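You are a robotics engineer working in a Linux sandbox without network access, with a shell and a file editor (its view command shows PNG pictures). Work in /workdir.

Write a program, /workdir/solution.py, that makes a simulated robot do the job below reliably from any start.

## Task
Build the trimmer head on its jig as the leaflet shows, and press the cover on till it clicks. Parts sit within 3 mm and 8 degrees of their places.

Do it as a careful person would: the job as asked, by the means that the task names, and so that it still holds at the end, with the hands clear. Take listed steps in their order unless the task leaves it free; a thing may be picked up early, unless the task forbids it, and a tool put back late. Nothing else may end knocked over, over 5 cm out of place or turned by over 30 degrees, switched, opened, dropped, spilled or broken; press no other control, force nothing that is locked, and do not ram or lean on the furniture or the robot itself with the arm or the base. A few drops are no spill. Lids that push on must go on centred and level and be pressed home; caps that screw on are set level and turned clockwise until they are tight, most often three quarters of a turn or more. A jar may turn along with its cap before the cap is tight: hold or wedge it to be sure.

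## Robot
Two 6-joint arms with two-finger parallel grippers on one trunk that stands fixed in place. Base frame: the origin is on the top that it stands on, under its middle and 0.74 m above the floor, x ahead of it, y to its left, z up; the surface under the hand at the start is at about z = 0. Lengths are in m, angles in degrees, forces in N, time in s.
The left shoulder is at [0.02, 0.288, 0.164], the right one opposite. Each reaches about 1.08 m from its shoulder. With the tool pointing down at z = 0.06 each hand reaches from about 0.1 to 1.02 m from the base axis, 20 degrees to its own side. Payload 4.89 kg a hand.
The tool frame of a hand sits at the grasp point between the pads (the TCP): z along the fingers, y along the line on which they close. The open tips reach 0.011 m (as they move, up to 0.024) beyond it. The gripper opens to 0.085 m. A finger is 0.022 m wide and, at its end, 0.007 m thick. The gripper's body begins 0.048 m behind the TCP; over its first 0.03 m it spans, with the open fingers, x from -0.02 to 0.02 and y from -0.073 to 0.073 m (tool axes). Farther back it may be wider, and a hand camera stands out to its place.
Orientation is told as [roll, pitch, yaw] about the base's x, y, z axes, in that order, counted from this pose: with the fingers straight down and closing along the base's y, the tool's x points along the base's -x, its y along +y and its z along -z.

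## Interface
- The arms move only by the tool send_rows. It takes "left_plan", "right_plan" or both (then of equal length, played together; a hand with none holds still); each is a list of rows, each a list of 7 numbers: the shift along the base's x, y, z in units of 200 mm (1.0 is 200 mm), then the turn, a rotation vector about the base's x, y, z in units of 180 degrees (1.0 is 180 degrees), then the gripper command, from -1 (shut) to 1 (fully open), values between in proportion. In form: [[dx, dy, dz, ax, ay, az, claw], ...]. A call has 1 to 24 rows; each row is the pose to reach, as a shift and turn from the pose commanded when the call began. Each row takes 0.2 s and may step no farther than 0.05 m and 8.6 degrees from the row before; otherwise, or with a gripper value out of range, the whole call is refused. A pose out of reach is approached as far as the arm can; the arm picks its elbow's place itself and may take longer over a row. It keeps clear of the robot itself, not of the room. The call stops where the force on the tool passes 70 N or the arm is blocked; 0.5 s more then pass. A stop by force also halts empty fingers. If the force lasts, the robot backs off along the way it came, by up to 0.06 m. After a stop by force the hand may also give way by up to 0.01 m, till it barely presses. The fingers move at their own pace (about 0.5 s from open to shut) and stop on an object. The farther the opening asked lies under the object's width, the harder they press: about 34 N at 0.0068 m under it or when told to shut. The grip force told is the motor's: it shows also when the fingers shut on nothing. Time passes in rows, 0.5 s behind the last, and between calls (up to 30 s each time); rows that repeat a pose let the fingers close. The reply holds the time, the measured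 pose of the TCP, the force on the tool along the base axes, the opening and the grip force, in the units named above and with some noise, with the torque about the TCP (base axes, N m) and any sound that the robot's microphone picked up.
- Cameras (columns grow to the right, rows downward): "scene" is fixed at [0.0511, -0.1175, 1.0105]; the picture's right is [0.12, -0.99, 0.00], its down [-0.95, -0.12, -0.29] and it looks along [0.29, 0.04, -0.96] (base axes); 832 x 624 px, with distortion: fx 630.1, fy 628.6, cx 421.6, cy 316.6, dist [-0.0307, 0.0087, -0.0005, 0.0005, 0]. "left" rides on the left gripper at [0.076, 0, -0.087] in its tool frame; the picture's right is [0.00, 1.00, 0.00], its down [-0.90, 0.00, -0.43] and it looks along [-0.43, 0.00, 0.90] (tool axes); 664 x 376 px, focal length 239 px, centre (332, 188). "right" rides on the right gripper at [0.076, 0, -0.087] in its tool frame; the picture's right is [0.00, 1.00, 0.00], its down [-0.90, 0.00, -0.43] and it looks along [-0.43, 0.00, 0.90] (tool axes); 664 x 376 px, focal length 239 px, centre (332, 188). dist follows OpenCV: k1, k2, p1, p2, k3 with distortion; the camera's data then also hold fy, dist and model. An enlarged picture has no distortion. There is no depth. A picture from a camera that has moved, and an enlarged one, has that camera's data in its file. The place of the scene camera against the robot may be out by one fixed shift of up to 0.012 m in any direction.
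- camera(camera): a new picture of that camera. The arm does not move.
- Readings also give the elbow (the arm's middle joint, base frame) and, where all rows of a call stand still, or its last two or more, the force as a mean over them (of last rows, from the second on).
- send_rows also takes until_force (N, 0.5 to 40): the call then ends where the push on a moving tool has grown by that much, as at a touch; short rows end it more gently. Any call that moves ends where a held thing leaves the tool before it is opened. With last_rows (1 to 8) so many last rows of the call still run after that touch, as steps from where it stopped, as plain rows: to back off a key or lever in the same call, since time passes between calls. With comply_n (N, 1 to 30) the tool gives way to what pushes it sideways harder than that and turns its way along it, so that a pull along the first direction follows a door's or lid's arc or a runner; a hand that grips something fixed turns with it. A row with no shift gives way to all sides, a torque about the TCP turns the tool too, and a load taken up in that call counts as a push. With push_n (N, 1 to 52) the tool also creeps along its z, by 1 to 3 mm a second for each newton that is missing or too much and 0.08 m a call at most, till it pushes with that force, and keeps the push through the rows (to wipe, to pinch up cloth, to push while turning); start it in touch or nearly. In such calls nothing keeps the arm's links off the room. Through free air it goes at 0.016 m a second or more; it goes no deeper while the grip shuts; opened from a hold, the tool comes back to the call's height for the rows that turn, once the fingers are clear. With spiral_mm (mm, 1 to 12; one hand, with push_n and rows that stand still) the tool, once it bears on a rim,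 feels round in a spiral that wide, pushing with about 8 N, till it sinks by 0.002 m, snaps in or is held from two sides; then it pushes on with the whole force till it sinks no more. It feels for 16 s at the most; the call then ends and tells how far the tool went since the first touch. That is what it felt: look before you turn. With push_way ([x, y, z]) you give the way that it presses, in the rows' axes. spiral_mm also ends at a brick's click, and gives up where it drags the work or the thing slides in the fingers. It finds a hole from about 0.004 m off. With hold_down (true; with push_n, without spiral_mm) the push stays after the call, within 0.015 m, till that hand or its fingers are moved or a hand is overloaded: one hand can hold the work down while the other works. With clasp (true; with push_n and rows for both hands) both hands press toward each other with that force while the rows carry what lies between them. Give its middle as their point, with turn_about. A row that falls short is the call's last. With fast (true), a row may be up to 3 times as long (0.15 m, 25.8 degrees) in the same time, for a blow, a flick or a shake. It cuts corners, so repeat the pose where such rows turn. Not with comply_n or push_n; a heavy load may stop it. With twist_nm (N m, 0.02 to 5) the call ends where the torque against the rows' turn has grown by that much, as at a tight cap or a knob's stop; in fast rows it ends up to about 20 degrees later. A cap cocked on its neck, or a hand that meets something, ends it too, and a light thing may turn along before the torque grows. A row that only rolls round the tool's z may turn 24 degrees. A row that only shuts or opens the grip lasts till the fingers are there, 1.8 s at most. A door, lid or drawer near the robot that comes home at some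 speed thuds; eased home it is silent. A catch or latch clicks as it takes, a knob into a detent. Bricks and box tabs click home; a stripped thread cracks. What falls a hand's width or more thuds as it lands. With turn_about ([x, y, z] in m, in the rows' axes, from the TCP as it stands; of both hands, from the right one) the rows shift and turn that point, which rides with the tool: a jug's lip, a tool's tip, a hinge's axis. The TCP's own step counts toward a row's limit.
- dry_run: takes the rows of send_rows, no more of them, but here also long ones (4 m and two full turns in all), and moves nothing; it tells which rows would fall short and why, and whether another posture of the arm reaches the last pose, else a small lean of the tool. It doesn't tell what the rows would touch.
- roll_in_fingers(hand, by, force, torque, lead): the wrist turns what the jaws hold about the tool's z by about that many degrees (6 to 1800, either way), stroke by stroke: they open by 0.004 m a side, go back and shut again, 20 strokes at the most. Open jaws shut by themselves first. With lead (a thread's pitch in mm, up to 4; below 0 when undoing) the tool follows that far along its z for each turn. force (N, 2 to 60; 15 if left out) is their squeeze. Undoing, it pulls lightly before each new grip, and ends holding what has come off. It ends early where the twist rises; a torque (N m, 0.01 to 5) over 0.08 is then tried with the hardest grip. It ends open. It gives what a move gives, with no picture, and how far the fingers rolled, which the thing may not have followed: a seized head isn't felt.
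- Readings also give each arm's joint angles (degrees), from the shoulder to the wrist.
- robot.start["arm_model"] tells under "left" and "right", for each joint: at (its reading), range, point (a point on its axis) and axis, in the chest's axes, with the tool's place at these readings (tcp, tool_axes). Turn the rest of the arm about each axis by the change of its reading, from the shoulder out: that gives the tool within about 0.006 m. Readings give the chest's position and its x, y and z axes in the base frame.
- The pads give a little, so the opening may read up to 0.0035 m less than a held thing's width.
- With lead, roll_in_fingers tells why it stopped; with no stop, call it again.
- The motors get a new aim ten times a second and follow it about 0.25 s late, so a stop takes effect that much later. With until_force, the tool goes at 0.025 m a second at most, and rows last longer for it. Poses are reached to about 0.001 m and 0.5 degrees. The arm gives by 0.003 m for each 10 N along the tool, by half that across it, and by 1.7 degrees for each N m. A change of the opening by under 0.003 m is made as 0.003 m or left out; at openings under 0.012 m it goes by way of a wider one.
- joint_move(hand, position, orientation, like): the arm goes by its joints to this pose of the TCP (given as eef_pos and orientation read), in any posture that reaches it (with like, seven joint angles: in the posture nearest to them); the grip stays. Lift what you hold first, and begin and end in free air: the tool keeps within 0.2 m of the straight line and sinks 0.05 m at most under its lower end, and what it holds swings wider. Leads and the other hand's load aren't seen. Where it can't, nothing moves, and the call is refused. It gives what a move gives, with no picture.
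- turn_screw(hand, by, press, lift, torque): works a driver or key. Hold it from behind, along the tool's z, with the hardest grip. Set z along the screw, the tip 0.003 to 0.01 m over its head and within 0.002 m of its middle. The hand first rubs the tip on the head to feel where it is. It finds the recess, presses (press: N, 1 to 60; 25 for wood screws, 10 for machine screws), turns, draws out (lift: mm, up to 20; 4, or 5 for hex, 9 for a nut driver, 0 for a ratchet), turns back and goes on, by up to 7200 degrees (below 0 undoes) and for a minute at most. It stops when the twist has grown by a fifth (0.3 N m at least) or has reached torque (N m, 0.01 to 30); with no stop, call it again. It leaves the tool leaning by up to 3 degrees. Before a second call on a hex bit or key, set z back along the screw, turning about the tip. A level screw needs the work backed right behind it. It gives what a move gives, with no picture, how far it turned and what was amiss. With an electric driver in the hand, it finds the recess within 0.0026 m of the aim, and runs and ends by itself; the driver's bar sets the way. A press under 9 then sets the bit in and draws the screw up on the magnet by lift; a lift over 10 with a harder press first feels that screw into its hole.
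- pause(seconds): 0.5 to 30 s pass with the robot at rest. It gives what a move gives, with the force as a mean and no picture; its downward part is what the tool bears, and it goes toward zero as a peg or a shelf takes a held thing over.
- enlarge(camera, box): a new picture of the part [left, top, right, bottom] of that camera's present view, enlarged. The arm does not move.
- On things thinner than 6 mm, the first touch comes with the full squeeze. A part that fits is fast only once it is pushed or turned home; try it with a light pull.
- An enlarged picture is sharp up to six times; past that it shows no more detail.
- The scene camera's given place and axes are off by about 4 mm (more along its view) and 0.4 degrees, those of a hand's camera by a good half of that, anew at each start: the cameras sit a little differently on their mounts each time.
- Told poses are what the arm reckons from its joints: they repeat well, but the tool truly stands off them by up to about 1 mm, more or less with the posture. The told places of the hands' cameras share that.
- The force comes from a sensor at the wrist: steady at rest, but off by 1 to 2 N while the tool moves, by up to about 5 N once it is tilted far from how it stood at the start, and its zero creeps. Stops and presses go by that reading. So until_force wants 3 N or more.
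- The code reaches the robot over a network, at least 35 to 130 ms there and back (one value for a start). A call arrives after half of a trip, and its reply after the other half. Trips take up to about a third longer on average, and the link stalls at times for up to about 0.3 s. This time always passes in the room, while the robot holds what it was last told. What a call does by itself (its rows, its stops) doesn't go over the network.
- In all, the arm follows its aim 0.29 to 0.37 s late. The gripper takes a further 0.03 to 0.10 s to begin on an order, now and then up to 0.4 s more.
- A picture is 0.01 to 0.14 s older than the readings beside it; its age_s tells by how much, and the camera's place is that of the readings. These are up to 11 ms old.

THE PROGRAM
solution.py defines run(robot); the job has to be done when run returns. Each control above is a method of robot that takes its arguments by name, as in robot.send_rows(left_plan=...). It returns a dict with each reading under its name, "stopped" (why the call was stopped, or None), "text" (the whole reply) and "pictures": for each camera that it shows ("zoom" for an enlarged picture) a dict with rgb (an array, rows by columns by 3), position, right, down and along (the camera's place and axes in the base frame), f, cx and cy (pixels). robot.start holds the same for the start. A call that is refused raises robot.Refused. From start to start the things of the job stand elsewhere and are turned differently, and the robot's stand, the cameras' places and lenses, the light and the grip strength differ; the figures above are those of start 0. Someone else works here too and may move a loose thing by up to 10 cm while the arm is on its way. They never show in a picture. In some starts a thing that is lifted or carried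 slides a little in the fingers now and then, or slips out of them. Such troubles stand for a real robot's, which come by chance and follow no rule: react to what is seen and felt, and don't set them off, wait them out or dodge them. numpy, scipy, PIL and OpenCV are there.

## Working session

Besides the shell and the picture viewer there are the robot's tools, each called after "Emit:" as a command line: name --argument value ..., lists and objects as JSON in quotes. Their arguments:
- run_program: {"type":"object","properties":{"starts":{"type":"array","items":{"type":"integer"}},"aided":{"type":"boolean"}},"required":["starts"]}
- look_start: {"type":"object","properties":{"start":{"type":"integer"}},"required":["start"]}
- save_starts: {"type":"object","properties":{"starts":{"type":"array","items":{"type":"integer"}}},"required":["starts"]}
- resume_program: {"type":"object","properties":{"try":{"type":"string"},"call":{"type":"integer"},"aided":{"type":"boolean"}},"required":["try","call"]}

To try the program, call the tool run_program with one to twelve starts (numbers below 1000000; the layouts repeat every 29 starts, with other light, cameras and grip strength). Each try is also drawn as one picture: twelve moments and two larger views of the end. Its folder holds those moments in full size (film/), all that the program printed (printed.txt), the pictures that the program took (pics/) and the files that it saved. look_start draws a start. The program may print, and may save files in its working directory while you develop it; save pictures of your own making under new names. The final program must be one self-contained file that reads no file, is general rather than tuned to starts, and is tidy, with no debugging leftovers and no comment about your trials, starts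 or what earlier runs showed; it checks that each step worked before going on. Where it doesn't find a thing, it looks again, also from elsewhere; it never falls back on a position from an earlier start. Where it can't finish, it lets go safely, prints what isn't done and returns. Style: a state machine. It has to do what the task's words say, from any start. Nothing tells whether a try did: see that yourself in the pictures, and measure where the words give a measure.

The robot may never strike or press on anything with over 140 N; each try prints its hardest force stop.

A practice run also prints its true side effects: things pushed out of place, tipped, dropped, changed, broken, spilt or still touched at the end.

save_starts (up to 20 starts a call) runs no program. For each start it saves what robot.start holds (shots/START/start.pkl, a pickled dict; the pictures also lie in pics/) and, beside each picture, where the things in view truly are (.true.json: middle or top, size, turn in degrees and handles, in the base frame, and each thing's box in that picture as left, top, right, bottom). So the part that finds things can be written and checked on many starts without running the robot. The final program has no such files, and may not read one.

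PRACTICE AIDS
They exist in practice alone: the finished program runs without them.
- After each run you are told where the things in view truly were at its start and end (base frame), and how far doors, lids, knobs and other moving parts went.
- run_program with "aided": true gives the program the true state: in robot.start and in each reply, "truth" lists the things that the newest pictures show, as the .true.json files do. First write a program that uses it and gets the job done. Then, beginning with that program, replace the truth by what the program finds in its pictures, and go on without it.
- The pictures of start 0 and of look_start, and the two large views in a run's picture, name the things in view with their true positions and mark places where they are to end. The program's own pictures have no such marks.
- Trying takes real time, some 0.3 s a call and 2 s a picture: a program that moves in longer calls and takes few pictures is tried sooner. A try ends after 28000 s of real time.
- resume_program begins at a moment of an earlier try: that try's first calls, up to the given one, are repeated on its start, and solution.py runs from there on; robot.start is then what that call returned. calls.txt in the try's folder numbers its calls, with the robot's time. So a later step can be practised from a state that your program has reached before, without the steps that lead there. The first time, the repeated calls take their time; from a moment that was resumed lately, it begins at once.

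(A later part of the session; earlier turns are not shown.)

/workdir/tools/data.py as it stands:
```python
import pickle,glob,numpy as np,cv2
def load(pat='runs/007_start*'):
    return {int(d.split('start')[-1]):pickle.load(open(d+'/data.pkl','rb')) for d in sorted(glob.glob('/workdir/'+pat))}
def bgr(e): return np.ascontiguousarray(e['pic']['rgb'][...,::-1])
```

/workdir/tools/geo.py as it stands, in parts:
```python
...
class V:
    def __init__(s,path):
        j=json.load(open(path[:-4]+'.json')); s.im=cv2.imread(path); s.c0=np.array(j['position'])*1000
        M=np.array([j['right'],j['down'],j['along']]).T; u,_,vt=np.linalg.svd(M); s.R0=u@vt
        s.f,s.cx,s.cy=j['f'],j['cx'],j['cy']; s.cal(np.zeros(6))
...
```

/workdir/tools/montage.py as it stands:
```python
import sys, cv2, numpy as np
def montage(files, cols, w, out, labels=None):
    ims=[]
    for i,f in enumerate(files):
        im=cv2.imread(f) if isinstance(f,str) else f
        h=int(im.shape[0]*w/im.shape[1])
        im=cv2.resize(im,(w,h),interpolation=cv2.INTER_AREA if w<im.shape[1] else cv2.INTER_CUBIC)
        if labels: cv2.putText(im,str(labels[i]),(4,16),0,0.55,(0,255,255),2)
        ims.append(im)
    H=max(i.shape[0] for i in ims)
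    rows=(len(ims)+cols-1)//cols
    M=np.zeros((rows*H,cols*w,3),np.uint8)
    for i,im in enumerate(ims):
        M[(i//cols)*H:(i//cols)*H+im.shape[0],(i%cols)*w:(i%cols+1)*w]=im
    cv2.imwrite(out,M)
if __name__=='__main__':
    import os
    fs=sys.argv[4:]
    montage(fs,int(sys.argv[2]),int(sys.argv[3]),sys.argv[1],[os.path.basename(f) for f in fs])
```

View /workdir/scratch/m2.png

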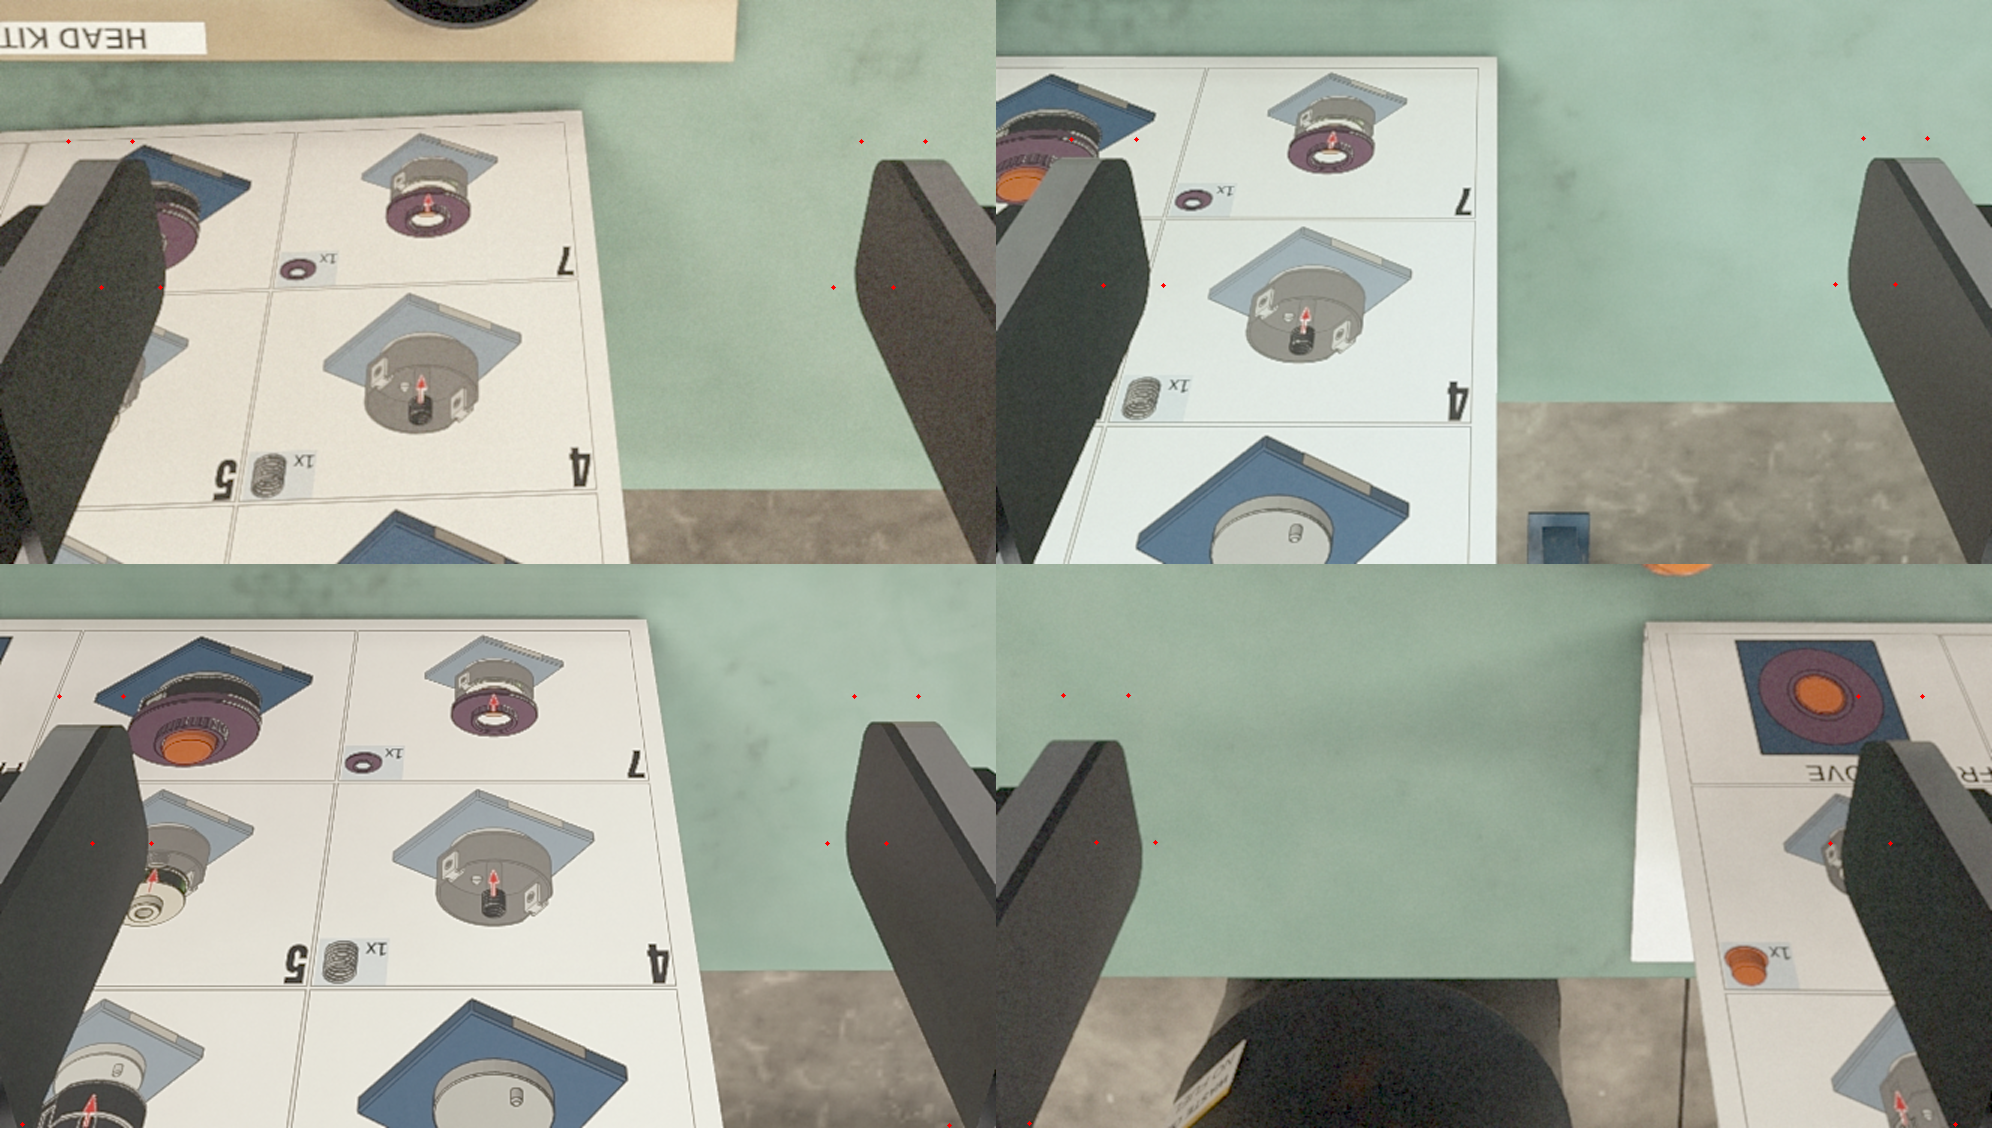

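```bash
mkdir -p /workdir/src && cd /workdir && cat > src/10_geometry.py <<'E'
# ---------------------------------------------------------------- geometry
# Lengths are in mm, angles in degrees, poses are 4 x 4 matrices.

UP = np.array([0.0, 0.0, 1.0])


def shift(x=0.0, y=0.0, z=0.0):
    pose = np.eye(4)
    pose[:3, 3] = x, y, z
    return pose


def turn(x=0.0, y=0.0, z=0.0):
    """The pose that turns by this rotation vector."""
    pose = np.eye(4)
    pose[:3, :3] = Rotation.from_rotvec([x, y, z], degrees=True).as_matrix()
    return pose


def placed(orientation, position):
    pose = orientation.copy()
    pose[:3, 3] = position
    return pose


def apply(pose, points):
    return np.asarray(points, float) @ pose[:3, :3].T + pose[:3, 3]


def unit(vectors):
    return vectors / (np.linalg.norm(vectors, axis=-1, keepdims=True) + 1e-12)


def rotation_between(start, end):
    """The rotation vector, in the outer frame, that turns one pose into the other."""
    return Rotation.from_matrix(end[:3, :3] @ start[:3, :3].T).as_rotvec(degrees=True)


def swing(start, end):
    """The shortest turn that takes one direction to the other."""
    axis = np.cross(start, end)
    return turn(*unit(axis) * np.degrees(np.arctan2(np.linalg.norm(axis), np.dot(start, end))))


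def lean(direction):
    """The angle between a direction and the vertical."""
    return np.degrees(np.arccos(np.clip(direction[2], -1, 1)))


def heading(direction):
    return np.degrees(np.arctan2(direction[1], direction[0]))


def wrap(angle, period=360):
    return (angle + period / 2) % period - period / 2


E
cat > src/20_shapes.py <<'E'
# ---------------------------------------------------------------- shapes
# An edge sample is a row [point, tangent, radius]. With a radius it stands for one
# side of the outline of a round rod about that point.

def bar(start, end, step, radius=0.0):
    start, end = np.array(start, float), np.array(end, float)
    count = max(1, int(np.linalg.norm(end - start) / step))
    share = (np.arange(count)[:, None] + 1) / (count + 1)
    return np.c_[start + share * (end - start), np.tile([*unit(end - start), radius], (count, 1))]


def ring(radius, z, step, centre=(0, 0), span=(0, 360)):
    count = int(np.radians(span[1] - span[0]) * radius / step)
    angle = np.radians(span[0] + (np.arange(count) + 0.5) * (span[1] - span[0]) / count)
    cos, sin, zero = np.cos(angle), np.sin(angle), np.zeros(count)
    return np.c_[centre[0] + radius * cos, centre[1] + radius * sin, zero + z, -sin, cos, zero, zero]


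def flanks(radius, low, high, step, centre=(0, 0)):
    return np.vstack([bar((*centre, low), (*centre, high), step, side * radius) for side in (1, -1)])


def moved(edges, pose):
    return np.c_[apply(pose, edges[:, :3]), edges[:, 3:6] @ pose[:3, :3].T, edges[:, 6]]


def mirrored(pieces, axes):
    edges = np.vstack(pieces)
    for axis in axes:
        image = edges.copy()
        image[:, [axis, axis + 3]] *= -1
        edges = np.vstack([edges, image])
    return edges


def folded(points):
    """|x|, |y|, z and the distance from the z axis."""
    x, y = np.abs(points[..., 0]), np.abs(points[..., 1])
    return x, y, points[..., 2], np.hypot(x, y)


def tubes(*sections):
    """The inside of a turned part, from its (bore, radius, bottom, top) sections."""
    def inside(points):
        _, _, z, r = folded(points)
        return np.any([(r >= bore) & (r < radius) & (z > low) & (z < high)
                       for bore, radius, low, high in sections], axis=0)
    return inside


@dataclass(frozen=True, eq=False)
class Shape:
    """A thing's edges and its inside, which lies a hair within those edges."""
    edges: np.ndarray
    inside: Callable
    radius: float
    height: float
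    detail: float       # pixels per mm at which its edges are best seen

    @property
    def middle(self):
        return np.array([0, 0, self.height / 2])

    @property
    def reach(self):
        return np.hypot(self.radius, self.height / 2)


def jig_shape():
    side = np.vstack([bar((63.1, -60, 15.8), (63.1, 60, 15.8), 5), bar((65, -60, 13.9), (65, 60, 13.9), 5)])
    pin = [ring(2.5, 36.9, 1, (26, 0)), ring(3.95, 35.4, 1.5, (26, 0)), ring(3.95, 28, 1.5, (26, 0))]
    edges = [ring(38.85, 28, 3), ring(39.85, 27, 4), mirrored(pin, [0])]
    edges += [moved(side, turn(z=angle)) for angle in (0, 90, 180, 270)]

    def inside(points):
        x, y, z, r = folded(points)
        return (z > 0) & ((np.maximum(x, y) < 64.6) & (z < 13.8) | (r < 39.4) & (z < 27.2)
                          | (np.hypot(x - 26, y) < 3.6) & (z < 35.5))
    return Shape(np.vstack(edges), inside, 85, 37, 4)


def housing_shape():
    quarter = []
    for radius, flat, z, step in ((49.9, 44.9, 35.7, 3), (46.9, 42.2, 36, 4), (49.9, 44.9, 0, 5), (46.9, 42.2, 4, 7)):
        corner = np.sqrt(radius ** 2 - flat ** 2)
        quarter += [ring(radius, z, step, span=(np.degrees(np.arccos(flat / radius)), 90)),
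                    bar((flat, 8 if z > 30 else 0, z), (flat, corner, z), step * 0.6)]
    for flat in (44.9, 42.2):
        quarter += [bar((flat, 7.45, 13.5), (flat, 7.45, 35), 3), bar((flat, 0, 13.5), (flat, 7.45, 13.5), 2.4)]
    quarter += [bar((42.2, 8.2, 36), (44.9, 8.2, 36), 1.2), ring(4.5, 0.8, 1.5, (0, 26), (-90, 90)),
                ring(5.2, 4, 2, (0, 26), (-90, 90))]
    edges = [mirrored(quarter, [0, 1]), ring(4.95, 40, 2), ring(6.95, 38, 2.5), flanks(6.95, 4, 38, 5),
             flanks(49.9, 0, 35, 6)]

    def inside(points):
        x, y, z, r = folded(points)
        wall = ((r > 47.3) | (x > 42.5)) & ~((y < 7.8) & (z > 13.2) & (x > 30))
        floor = (z < 3.6) & (np.hypot(x, y - 26) > 5.2)
        return (z > 0.3) & ((r < 49.5) & (x < 44.6) & (z < 35.6) & (wall | floor) | (r < 6.6) & (z < 38.3))
    return Shape(np.vstack(edges), inside, 50, 40, 4)


def eyelet_shape():
    corner = [bar((5, 0, 11), (5, 10, 11), 1.2), bar((5, 10, 0), (5, 10, 11), 1.5), bar((3, 10, 11), (5, 10, 11), 1),
              bar((3, 5.8, 11), (3, 10, 11), 1), bar((0, 5.8, 11), (3, 5.8, 11), 1), bar((0, 7, 9.7), (2, 7, 9.7), 2),
              bar((2, 10, 0), (2, 10, 9.7), 2), bar((2, 7, 9.7), (2, 10, 9.7), 2), bar((2, 7, 0), (2, 7, 9.7), 4.5),
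              moved(ring(3.1, 5.4, 1, span=(0, 90)), turn(y=90))]

    def inside(points):
        x, y, z, _ = folded(points)
        z = np.abs(z - 11)
        ramp = np.maximum(z - 9.7, 0) * 0.85
        return (x < 4.8) & (y < 9.8) & (z < 10.8) & ((x > 2.2 + ramp) | (y < 6.8 - ramp))
    return Shape(moved(mirrored(corner, [0, 1, 2]), shift(z=11)), inside, 11, 22, 6)


def spring_shape():
    angle = np.radians(np.arange(7.5, 6 * 360, 15))
    cos, sin, rise = np.cos(angle), np.sin(angle), 3 / (2 * np.pi)
    wire = np.c_[9.3 * cos, 9.3 * sin, 1 + rise * angle, unit(np.c_[-9.3 * sin, 9.3 * cos, rise + 0 * sin])]
    edges = np.vstack([np.c_[wire, side + 0 * sin] for side in (1.0, -1.0)])

    def inside(points):
        _, _, z, r = folded(points)
        phase = 1 + rise * np.arctan2(points[..., 1], points[..., 0])
        nearest = phase + 3 * np.round((z - phase) / 3)
        return (nearest > 1) & (nearest < 19) & (np.hypot(r - 9.3, z - nearest) < 0.9)
    return Shape(edges, inside, 10.5, 20, 4)


def spool_shape():
    edges = [ring(36.95, 23.5, 2.5), ring(36.95, 21.3, 5), ring(36.95, 2.2, 5), ring(36.95, 0, 5), ring(14.8, 36, 2.5),
             ring(16, 34.8, 3), ring(7.75, 35.2, 1.5), flanks(34, 2.2, 21, 4), flanks(16, 24, 34.8, 4)]
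    inside = tubes((8.1, 36.6, 0.3, 1.9), (8.1, 33.6, 1, 23), (8.1, 36.6, 21.6, 23.2), (8.1, 15.6, 23, 35))
    return Shape(np.vstack(edges), inside, 37, 36, 4)


def knob_shape():
    edges = [ring(25.95, 0, 3), ring(25.95, 2.1, 2.5), ring(20.9, 2.1, 3), ring(19.05, 26.8, 2),
             flanks(20.9, 3, 25, 2)]
    inside = tubes((0, 25.6, 0.3, 1.8), (0, 20.5, 1, 25), (0, 18.6, 24, 26.7), (0, 11, 26, 28.9))
    return Shape(np.vstack(edges), inside, 26, 30, 4)


def cover_shape():
    edges = [ring(52.95, 12, 5), ring(53.95, 11, 4), ring(53.95, 0, 5), ring(28.5, 12, 4), ring(27.5, 26, 3),
             ring(23.25, 26, 3), ring(21.8, 24.5, 4), ring(21.8, 9.5, 4), flanks(28.5, 12, 25, 4),
             flanks(53.95, 0, 11, 4)]
    inside = tubes((51, 53.6, 0.3, 11), (22.2, 53.2, 9.6, 11.6), (22.2, 28.1, 11, 25))
    return Shape(np.vstack(edges), inside, 54, 26, 3.5)


JIG, HOUSING, EYELET, SPRING = jig_shape(), housing_shape(), eyelet_shape(), spring_shape()
SPOOL, KNOB, COVER = spool_shape(), knob_shape(), cover_shape()


def fingertip(opening):
    """How far the fingertips reach beyond the TCP."""
    return np.sqrt(57.5 ** 2 - (opening / 2 - 5.5) ** 2) - 33


def finger_shape(opening):
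    """The fingers in the tool frame."""
    half, tip = opening / 2, fingertip(opening)
    pad = [bar((-11, half, tip - 4), (-11, half, tip - 36), 1), bar((-7, half, tip), (7, half, tip), 1),
           bar((11, half + 1.3, tip - 4), (11, half + 1.3, tip - 36), 2),
           bar((11, half + 7.5, tip - 4), (11, half + 7.5, tip - 36), 2),
           bar((7, half, tip - 4), (7, half + 7.5, tip - 4), 0.5, -4)]

    def inside(points):
        x, y, z, _ = folded(points)
        up, out = tip - z, y - half
        knuckle = np.interp(z, [-75, tip - 42], [8, half])
        return ((up > -0.4) & (up < 38) & (x < 11.4) & (out > -0.4) & (out < 8)
                | (up > 6) & (up < 42) & (x < 8) & (out > 0) & (out < 14.5)
                | (up > 37) & (x < 20) & (y > knuckle) & (y < 75) | (z < -48) & (x < 25) & (y < 75))
    return Shape(mirrored(pad, [1]), inside, 75, 0, 5)


E
cat > src/30_vision.py <<'E'
# ---------------------------------------------------------------- vision

@dataclass
class View:
    """A picture and its pinhole camera; blockers are (shape, pose) pairs that may hide edges."""
    rgb: np.ndarray
    camera: np.ndarray
    focal: float
    centre: np.ndarray
    blockers: list

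    @property
    def eye(self):
        return self.camera[:3, 3]

    def local(self, points):
        return (points - self.eye) @ self.camera[:3, :3]

    def project(self, points):
        local = self.local(points)
        return local[..., :2] / np.maximum(local[..., 2:], 1) * self.focal + self.centre

    def ray(self, pixel):
        return self.camera[:3, :3] @ np.r_[(pixel - self.centre) / self.focal, 1]

    def ground(self, pixel, z):
        """The point at height z that this pixel shows."""
        ray = self.ray(np.asarray(pixel))
        return self.eye + ray * (z - self.eye[2]) / ray[2]

    def shows(self, pixels, margin=2):
        return np.all((pixels > margin) & (pixels < np.array(self.rgb.shape[1::-1]) - 1 - margin), axis=-1)

    def around(self, point, radius, detail):
        """The picture about a point, at no more than so many pixels per mm."""
        scale = self.focal / self.local(point)[2]
        size = np.array(self.rgb.shape[1::-1])
        low = np.clip(self.project(point) - radius * scale - 12, 0, size - 24).astype(int)
        high = np.clip(self.project(point) + radius * scale + 12, low + 24, size).astype(int)
        factor = min(1.0, detail / scale)
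        rgb = cv2.resize(self.rgb[low[1]:high[1], low[0]:high[0]], None, fx=factor, fy=factor,
                         interpolation=cv2.INTER_AREA)
        return View(rgb, self.camera, self.focal * factor, (self.centre - low + 0.5) * factor - 0.5, self.blockers)

    @cached_property
    def tensor(self):
        """The colour gradient's energy and its doubled direction, in units of the grain."""
        tone = cv2.GaussianBlur(np.sqrt(self.rgb.astype(np.float32) + 8), (0, 0), 0.8)
        across, down = cv2.Scharr(tone, -1, 1, 0) / 32, cv2.Scharr(tone, -1, 0, 1) / 32
        xx, yy, xy = (across * across).sum(2), (down * down).sum(2), (across * down).sum(2)
        grain = 6 * np.percentile(xx + yy, 35) + 0.004
        return np.dstack([xx + yy, xx - yy, 2 * xy]) / np.float32(grain)

    @cached_property
    def directions(self):
        """The doubled direction of the gradient, of length near 1 on clear edges."""
        energy = self.tensor[..., 0]
        level = 1 + np.maximum(energy, 1.3 * cv2.GaussianBlur(energy, (0, 0), 1.5))
        return cv2.GaussianBlur(self.tensor[..., 1:] / level[..., None], (0, 0), 0.7)


@dataclass
class Fit:
    pose: np.ndarray
    score: float        # the share of the shape's edges that the picture bears out


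def outline(view, shape, pose):
    """The points on the shape's edges that the camera sees, and their normals in the picture."""
    edges = moved(shape.edges, pose)
    points, tangents, radius = edges[:, :3], edges[:, 3:6], edges[:, 6:]
    sight = view.eye - points
    sight -= tangents * np.sum(sight * tangents, axis=1, keepdims=True)
    sine = np.clip(radius / np.linalg.norm(sight, axis=1, keepdims=True), -0.9, 0.9)
    points = points + radius * (np.sqrt(1 - sine ** 2) * unit(np.cross(tangents, sight)) + sine * unit(sight))
    pixels = view.project(points)
    along = view.project(points + 0.1 * tangents) - pixels
    keep = view.shows(pixels) & (np.linalg.norm(along, axis=1) > 0.025 * view.focal / view.local(points)[:, 2])
    for blocker, where in [(shape, pose)] + [pair for pair in view.blockers if pair[1] is not pose]:
        own = blocker is shape and where is pose
        steps = np.geomspace(0.8, 2 * shape.reach, 50) if own else np.arange(1.5, 110, 2)
        start = apply(np.linalg.inv(where), points[keep])
        rays = unit(apply(np.linalg.inv(where), view.eye) - start)
        keep[keep] = ~blocker.inside(start[:, None] + steps[:, None] * rays[:, None]).any(axis=1)
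    return points[keep], unit(along[keep]) @ [[0, 1], [-1, 0]]


def doubled(normals):
    return np.c_[normals[:, 0] ** 2 - normals[:, 1] ** 2, 2 * normals[:, 0] * normals[:, 1]]


def nearest_edges(view, pixels, normals, span):
    """For each pixel: the distance along its normal to the likeliest edge, and that edge's quality."""
    steps = np.arange(-span - 1, span + 1.01, 0.5)
    grid = (pixels[:, None] + steps[:, None] * normals[:, None]).astype(np.float32)
    tensor = cv2.remap(view.tensor, grid[..., 0], grid[..., 1], cv2.INTER_CUBIC, borderMode=cv2.BORDER_REPLICATE)
    facing = np.einsum('nsk,nk->ns', tensor[..., 1:], doubled(normals))
    strength = np.sqrt(np.maximum(tensor[..., 0] + facing, 0))
    left, middle, right = strength[:, :-2], strength[:, 1:-1], strength[:, 2:]
    quality = np.clip(facing / (np.abs(tensor[..., 0]) + 1), 0, 1)[:, 1:-1] ** 2 * (middle >= np.maximum(left, right))
    offset = steps[1:-1] + 0.25 * (left - right) / np.minimum(left - 2 * middle + right, -1e-6)
    merit = quality * np.log(3 + middle) * np.exp(-(steps[1:-1] / span) ** 2)
    best = np.arange(len(pixels)), merit.argmax(axis=1)
    return np.clip(offset[best], -span - 1, span + 1), quality[best]


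def support(view, shape, pose):
    """The share of the shape's visible edges that the picture shows just there."""
    points, normals = outline(view, shape, pose)
    if len(points) < 15:
        return 0.0
    offset, quality = nearest_edges(view, view.project(points), normals, 1.5)
    return float(np.mean(quality * np.exp(-(offset / 1.1) ** 2)))


def refine(view, shape, pose, prior, freedom, axes, spans=(4, 3, 2, 1.5, 1.5)):
    """Draws the shape onto the picture's edges. Freedom says how far, along and about
    the given axes, it is likely to be from the prior pose."""
    stiffness = np.kron(np.eye(2), axes[:3, :3].T) / np.array(freedom, float)[:, None]
    for span in spans:
        points, normals = outline(view, shape, pose)
        if len(points) < 15:
            break
        offset, quality = nearest_edges(view, view.project(points), normals, span)
        local, middle = view.local(points), apply(pose, shape.middle)
        slope = np.c_[normals, -np.sum(normals * local[:, :2], axis=1) / local[:, 2]] * view.focal / local[:, 2:]
        slope = slope @ view.camera[:3, :3].T
        slope = np.c_[slope, np.radians(np.cross(points - middle, slope))]
        drift = np.r_[middle - apply(prior, shape.middle), rotation_between(prior, pose)]
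        step = np.zeros(6)
        for _ in range(4):
            weight = quality / (1 + ((offset - slope @ step) / (0.4 * span)) ** 2)
            step = np.linalg.solve(slope.T @ (weight[:, None] * slope) + stiffness.T @ stiffness + 1e-3 * np.eye(6),
                                   slope.T @ (weight * offset) - stiffness.T @ stiffness @ drift)
        pose = shift(*middle + step[:3]) @ turn(*step[3:]) @ shift(*-middle) @ pose
    return Fit(pose, support(view, shape, pose))


def slide(view, shape, pose, span, level):
    """Slides the shape over the picture to where it matches best; it keeps its height
    if level is set, else its distance from the camera."""
    points, normals = outline(view, shape, pose)
    if len(points) < 15:
        return Fit(pose, -1.0)
    middle = apply(pose, shape.middle)
    depth = view.local(middle)[2]
    far = int(span * view.focal / depth) + 1
    field = np.pad(view.directions, ((far, far), (far, far), (0, 0)))
    total = np.zeros((2 * far + 1, 2 * far + 1), np.float32)
    for (u, v), wanted in zip(np.rint(view.project(points)).astype(int), doubled(normals).astype(np.float32)):
        total += cv2.transform(field[v:v + 2 * far + 1, u:u + 2 * far + 1], wanted[None])
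    _, best, _, spot = cv2.minMaxLoc(total)
    pixel = view.project(middle) + spot - far
    goal = view.ground(pixel, middle[2]) if level else view.eye + view.ray(pixel) * depth
    return Fit(shift(*goal - middle) @ pose, best / (len(points) + 10))


def locate(view, shape, guesses, span, freedom=(30, 30, 6, 6, 6, 20), axes=np.eye(4), level=True, tries=6):
    """The best fit of the shape within about span mm of one of the guessed poses."""
    middle = np.mean([apply(guess, shape.middle) for guess in guesses], axis=0)
    if view.local(middle)[2] < 30 or not view.shows(view.project(middle), -20):
        return Fit(guesses[0], 0.0)
    fine = view.around(middle, shape.reach + span + 10, shape.detail)
    coarse = view.around(middle, shape.reach + span + 10, min(shape.detail, 45 / shape.reach))
    rough = [(slide(coarse, shape, guess, span, level), guess) for guess in guesses]
    rough.sort(key=lambda pair: -pair[0].score)
    fits = []
    for fit, guess in rough[:tries]:
        pose = refine(coarse, shape, fit.pose, guess, freedom, axes, (3, 2, 1.5)).pose
        fits.append(refine(fine, shape, pose, guess, freedom, axes))
    return max(fits, key=lambda fit: fit.score)


E
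cat > src/00_head.py <<'E'
"""Builds the bump-feed trimmer head on its jig and presses the cover on."""
from dataclasses import dataclass
from functools import cached_property
from typing import Callable

import cv2
import numpy as np
from scipy.spatial.transform import Rotation


E
cat > tools/core.py <<'E'
import glob,sys
sys.path.insert(0,'/workdir/tools')
for _f in sorted(glob.glob('/workdir/src/[0-9]*.py')): exec(compile(open(_f).read(),_f,'exec'))
from data import load,bgr
from montage import montage
def tool_of(e):
    T=np.eye(4); T[:3,:3]=Rotation.from_euler('xyz',e['ori'],degrees=True).as_matrix()@np.diag([-1,1,-1]); T[:3,3]=np.array(e['pos'])*1000; return T
def view_of(e,cal=np.eye(4),fingers=True):
    p=e['pic']; C=np.eye(4); C[:3,:3]=Rotation.from_matrix(np.array([p['right'],p['down'],p['along']]).T).as_matrix(); C[:3,3]=p['position']*1000
    return View(p['rgb'],C@cal,p['f'],np.array([p['cx'],p['cy']])-0.5,[(finger_shape(e['w']*1000),tool_of(e))] if fingers else [])
def draw(view,shape,pose,label='',size=300,rad=None):
    v=view.around(apply(pose,shape.middle),rad or shape.reach*1.25,99); k=size/max(v.rgb.shape[:2])
    im=cv2.resize((255*(v.rgb[...,::-1]/255.)**0.6).astype(np.uint8),None,fx=k,fy=k,interpolation=cv2.INTER_CUBIC)
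    P,n=outline(v,shape,pose)
    if len(P):
        off,q=nearest_edges(v,v.project(P),n,1.5)
        for a,g in zip(v.project(P),q*np.exp(-(off/1.1)**2)): cv2.circle(im,tuple(int(round((x+.5)*k-.5)) for x in a),1,(0,255,0) if g>.4 else (0,0,255),-1)
    out=np.zeros((size+1,size+1,3),np.uint8); out[:im.shape[0],:im.shape[1]]=im
    cv2.putText(out,label,(3,14),0,0.45,(0,255,255),1); return out
E
cat > tools/t_fing.py <<'E'
exec(open('/workdir/tools/core.py').read())
D=load(); ims=[]; res=[]
for s in D:
    for e in D[s]:
        if e['tag']!='fingers': continue
        v=view_of(e,fingers=False); T=tool_of(e); F=finger_shape(e['w']*1000); F=Shape(F.edges,lambda P:np.zeros(P.shape[:-1],bool),75,0,5)
        f=locate(v,F,[T@shift(z=z) for z in(-3,0,3)],8,(3,3,3,.3,.3,.3),T,level=False)
        d=np.linalg.inv(T)@f.pose; res.append([*d[:3,3],*rotation_between(np.eye(4),d),f.score])
        ims.append(draw(v,F,f.pose,f'{s} {f.score:.2f}',660)[:380])
res=np.array(res); np.set_printoptions(precision=2,suppress=True); print(res[:8]); print(res.mean(0),res.std(0))
montage(ims[:6],3,661,'scratch/m2.png')
E
python3 tools/t_fing.py
```

```text
[[-3.    0.73  0.47 -0.02 -0.07  0.28  0.66]
 [ 0.63  0.52  1.03 -0.24 -0.01  0.56  0.64]
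 [ 0.03 -0.41  2.26 -0.16 -0.08  0.48  0.69]
 [-0.52  1.19 -1.7  -0.24 -0.07  0.51  0.64]
 [-2.7   0.62 -1.92 -0.   -0.01  0.27  0.71]
 [-1.48 -0.61  6.04  0.01  0.01  0.1   0.7 ]
 [ 0.86  1.53 -1.1  -0.31 -0.1   0.28  0.67]
 [ 2.04 -0.66 -1.72  0.17 -0.02  0.22  0.69]]
[-0.36  0.31  0.68 -0.05 -0.06  0.24  0.68] [1.62 1.2  2.42 0.12 0.06 0.19 0.03]
```

View /workdir/scratch/m2.png

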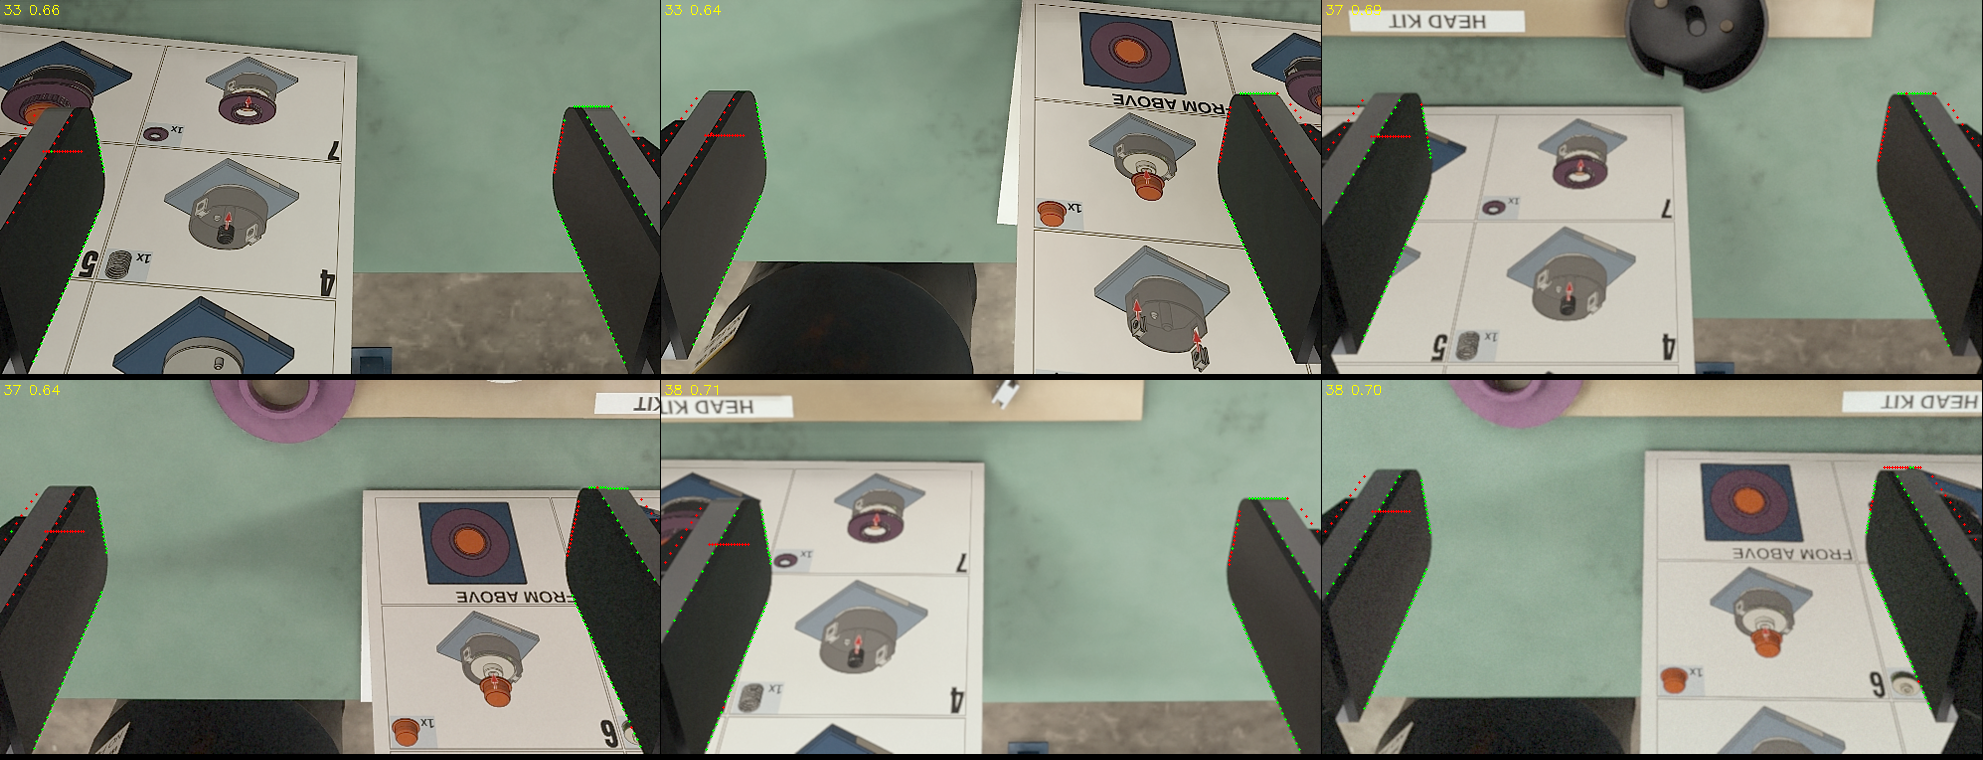

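```bash
cd /workdir && ls && wc -l src/* tools/* && cat src/00_head.py src/10_geometry.py
```

```text
__pycache__
devlib.py
pics
runs
scratch
shots
solution.py
src
start0
tools
   10 src/00_head.py
   57 src/10_geometry.py
  179 src/20_shapes.py
  173 src/30_vision.py
   19 tools/core.py
    4 tools/data.py
   85 tools/geo.py
   20 tools/geo1.py
   33 tools/geo2.py
   30 tools/geo3.py
   19 tools/montage.py
   11 tools/t_fing.py
  640 total
"""Builds the bump-feed trimmer head on its jig and presses the cover on."""
from dataclasses import dataclass
from functools import cached_property
from typing import Callable

import cv2
import numpy as np
from scipy.spatial.transform import Rotation


# ---------------------------------------------------------------- geometry
# Lengths are in mm, angles in degrees, poses are 4 x 4 matrices.

UP = np.array([0.0, 0.0, 1.0])


def shift(x=0.0, y=0.0, z=0.0):
    pose = np.eye(4)
    pose[:3, 3] = x, y, z
    return pose


def turn(x=0.0, y=0.0, z=0.0):
    """The pose that turns by this rotation vector."""
    pose = np.eye(4)
    pose[:3, :3] = Rotation.from_rotvec([x, y, z], degrees=True).as_matrix()
    return pose


def placed(orientation, position):
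    pose = orientation.copy()
    pose[:3, 3] = position
    return pose


def apply(pose, points):
    return np.asarray(points, float) @ pose[:3, :3].T + pose[:3, 3]


def unit(vectors):
    return vectors / (np.linalg.norm(vectors, axis=-1, keepdims=True) + 1e-12)


def rotation_between(start, end):
    """The rotation vector, in the outer frame, that turns one pose into the other."""
    return Rotation.from_matrix(end[:3, :3] @ start[:3, :3].T).as_rotvec(degrees=True)


def swing(start, end):
    """The shortest turn that takes one direction to the other."""
    axis = np.cross(start, end)
    return turn(*unit(axis) * np.degrees(np.arctan2(np.linalg.norm(axis), np.dot(start, end))))


def lean(direction):
    """The angle between a direction and the vertical."""
    return np.degrees(np.arccos(np.clip(direction[2], -1, 1)))


def heading(direction):
    return np.degrees(np.arctan2(direction[1], direction[0]))


def wrap(angle, period=360):
    return (angle + period / 2) % period - period / 2
```

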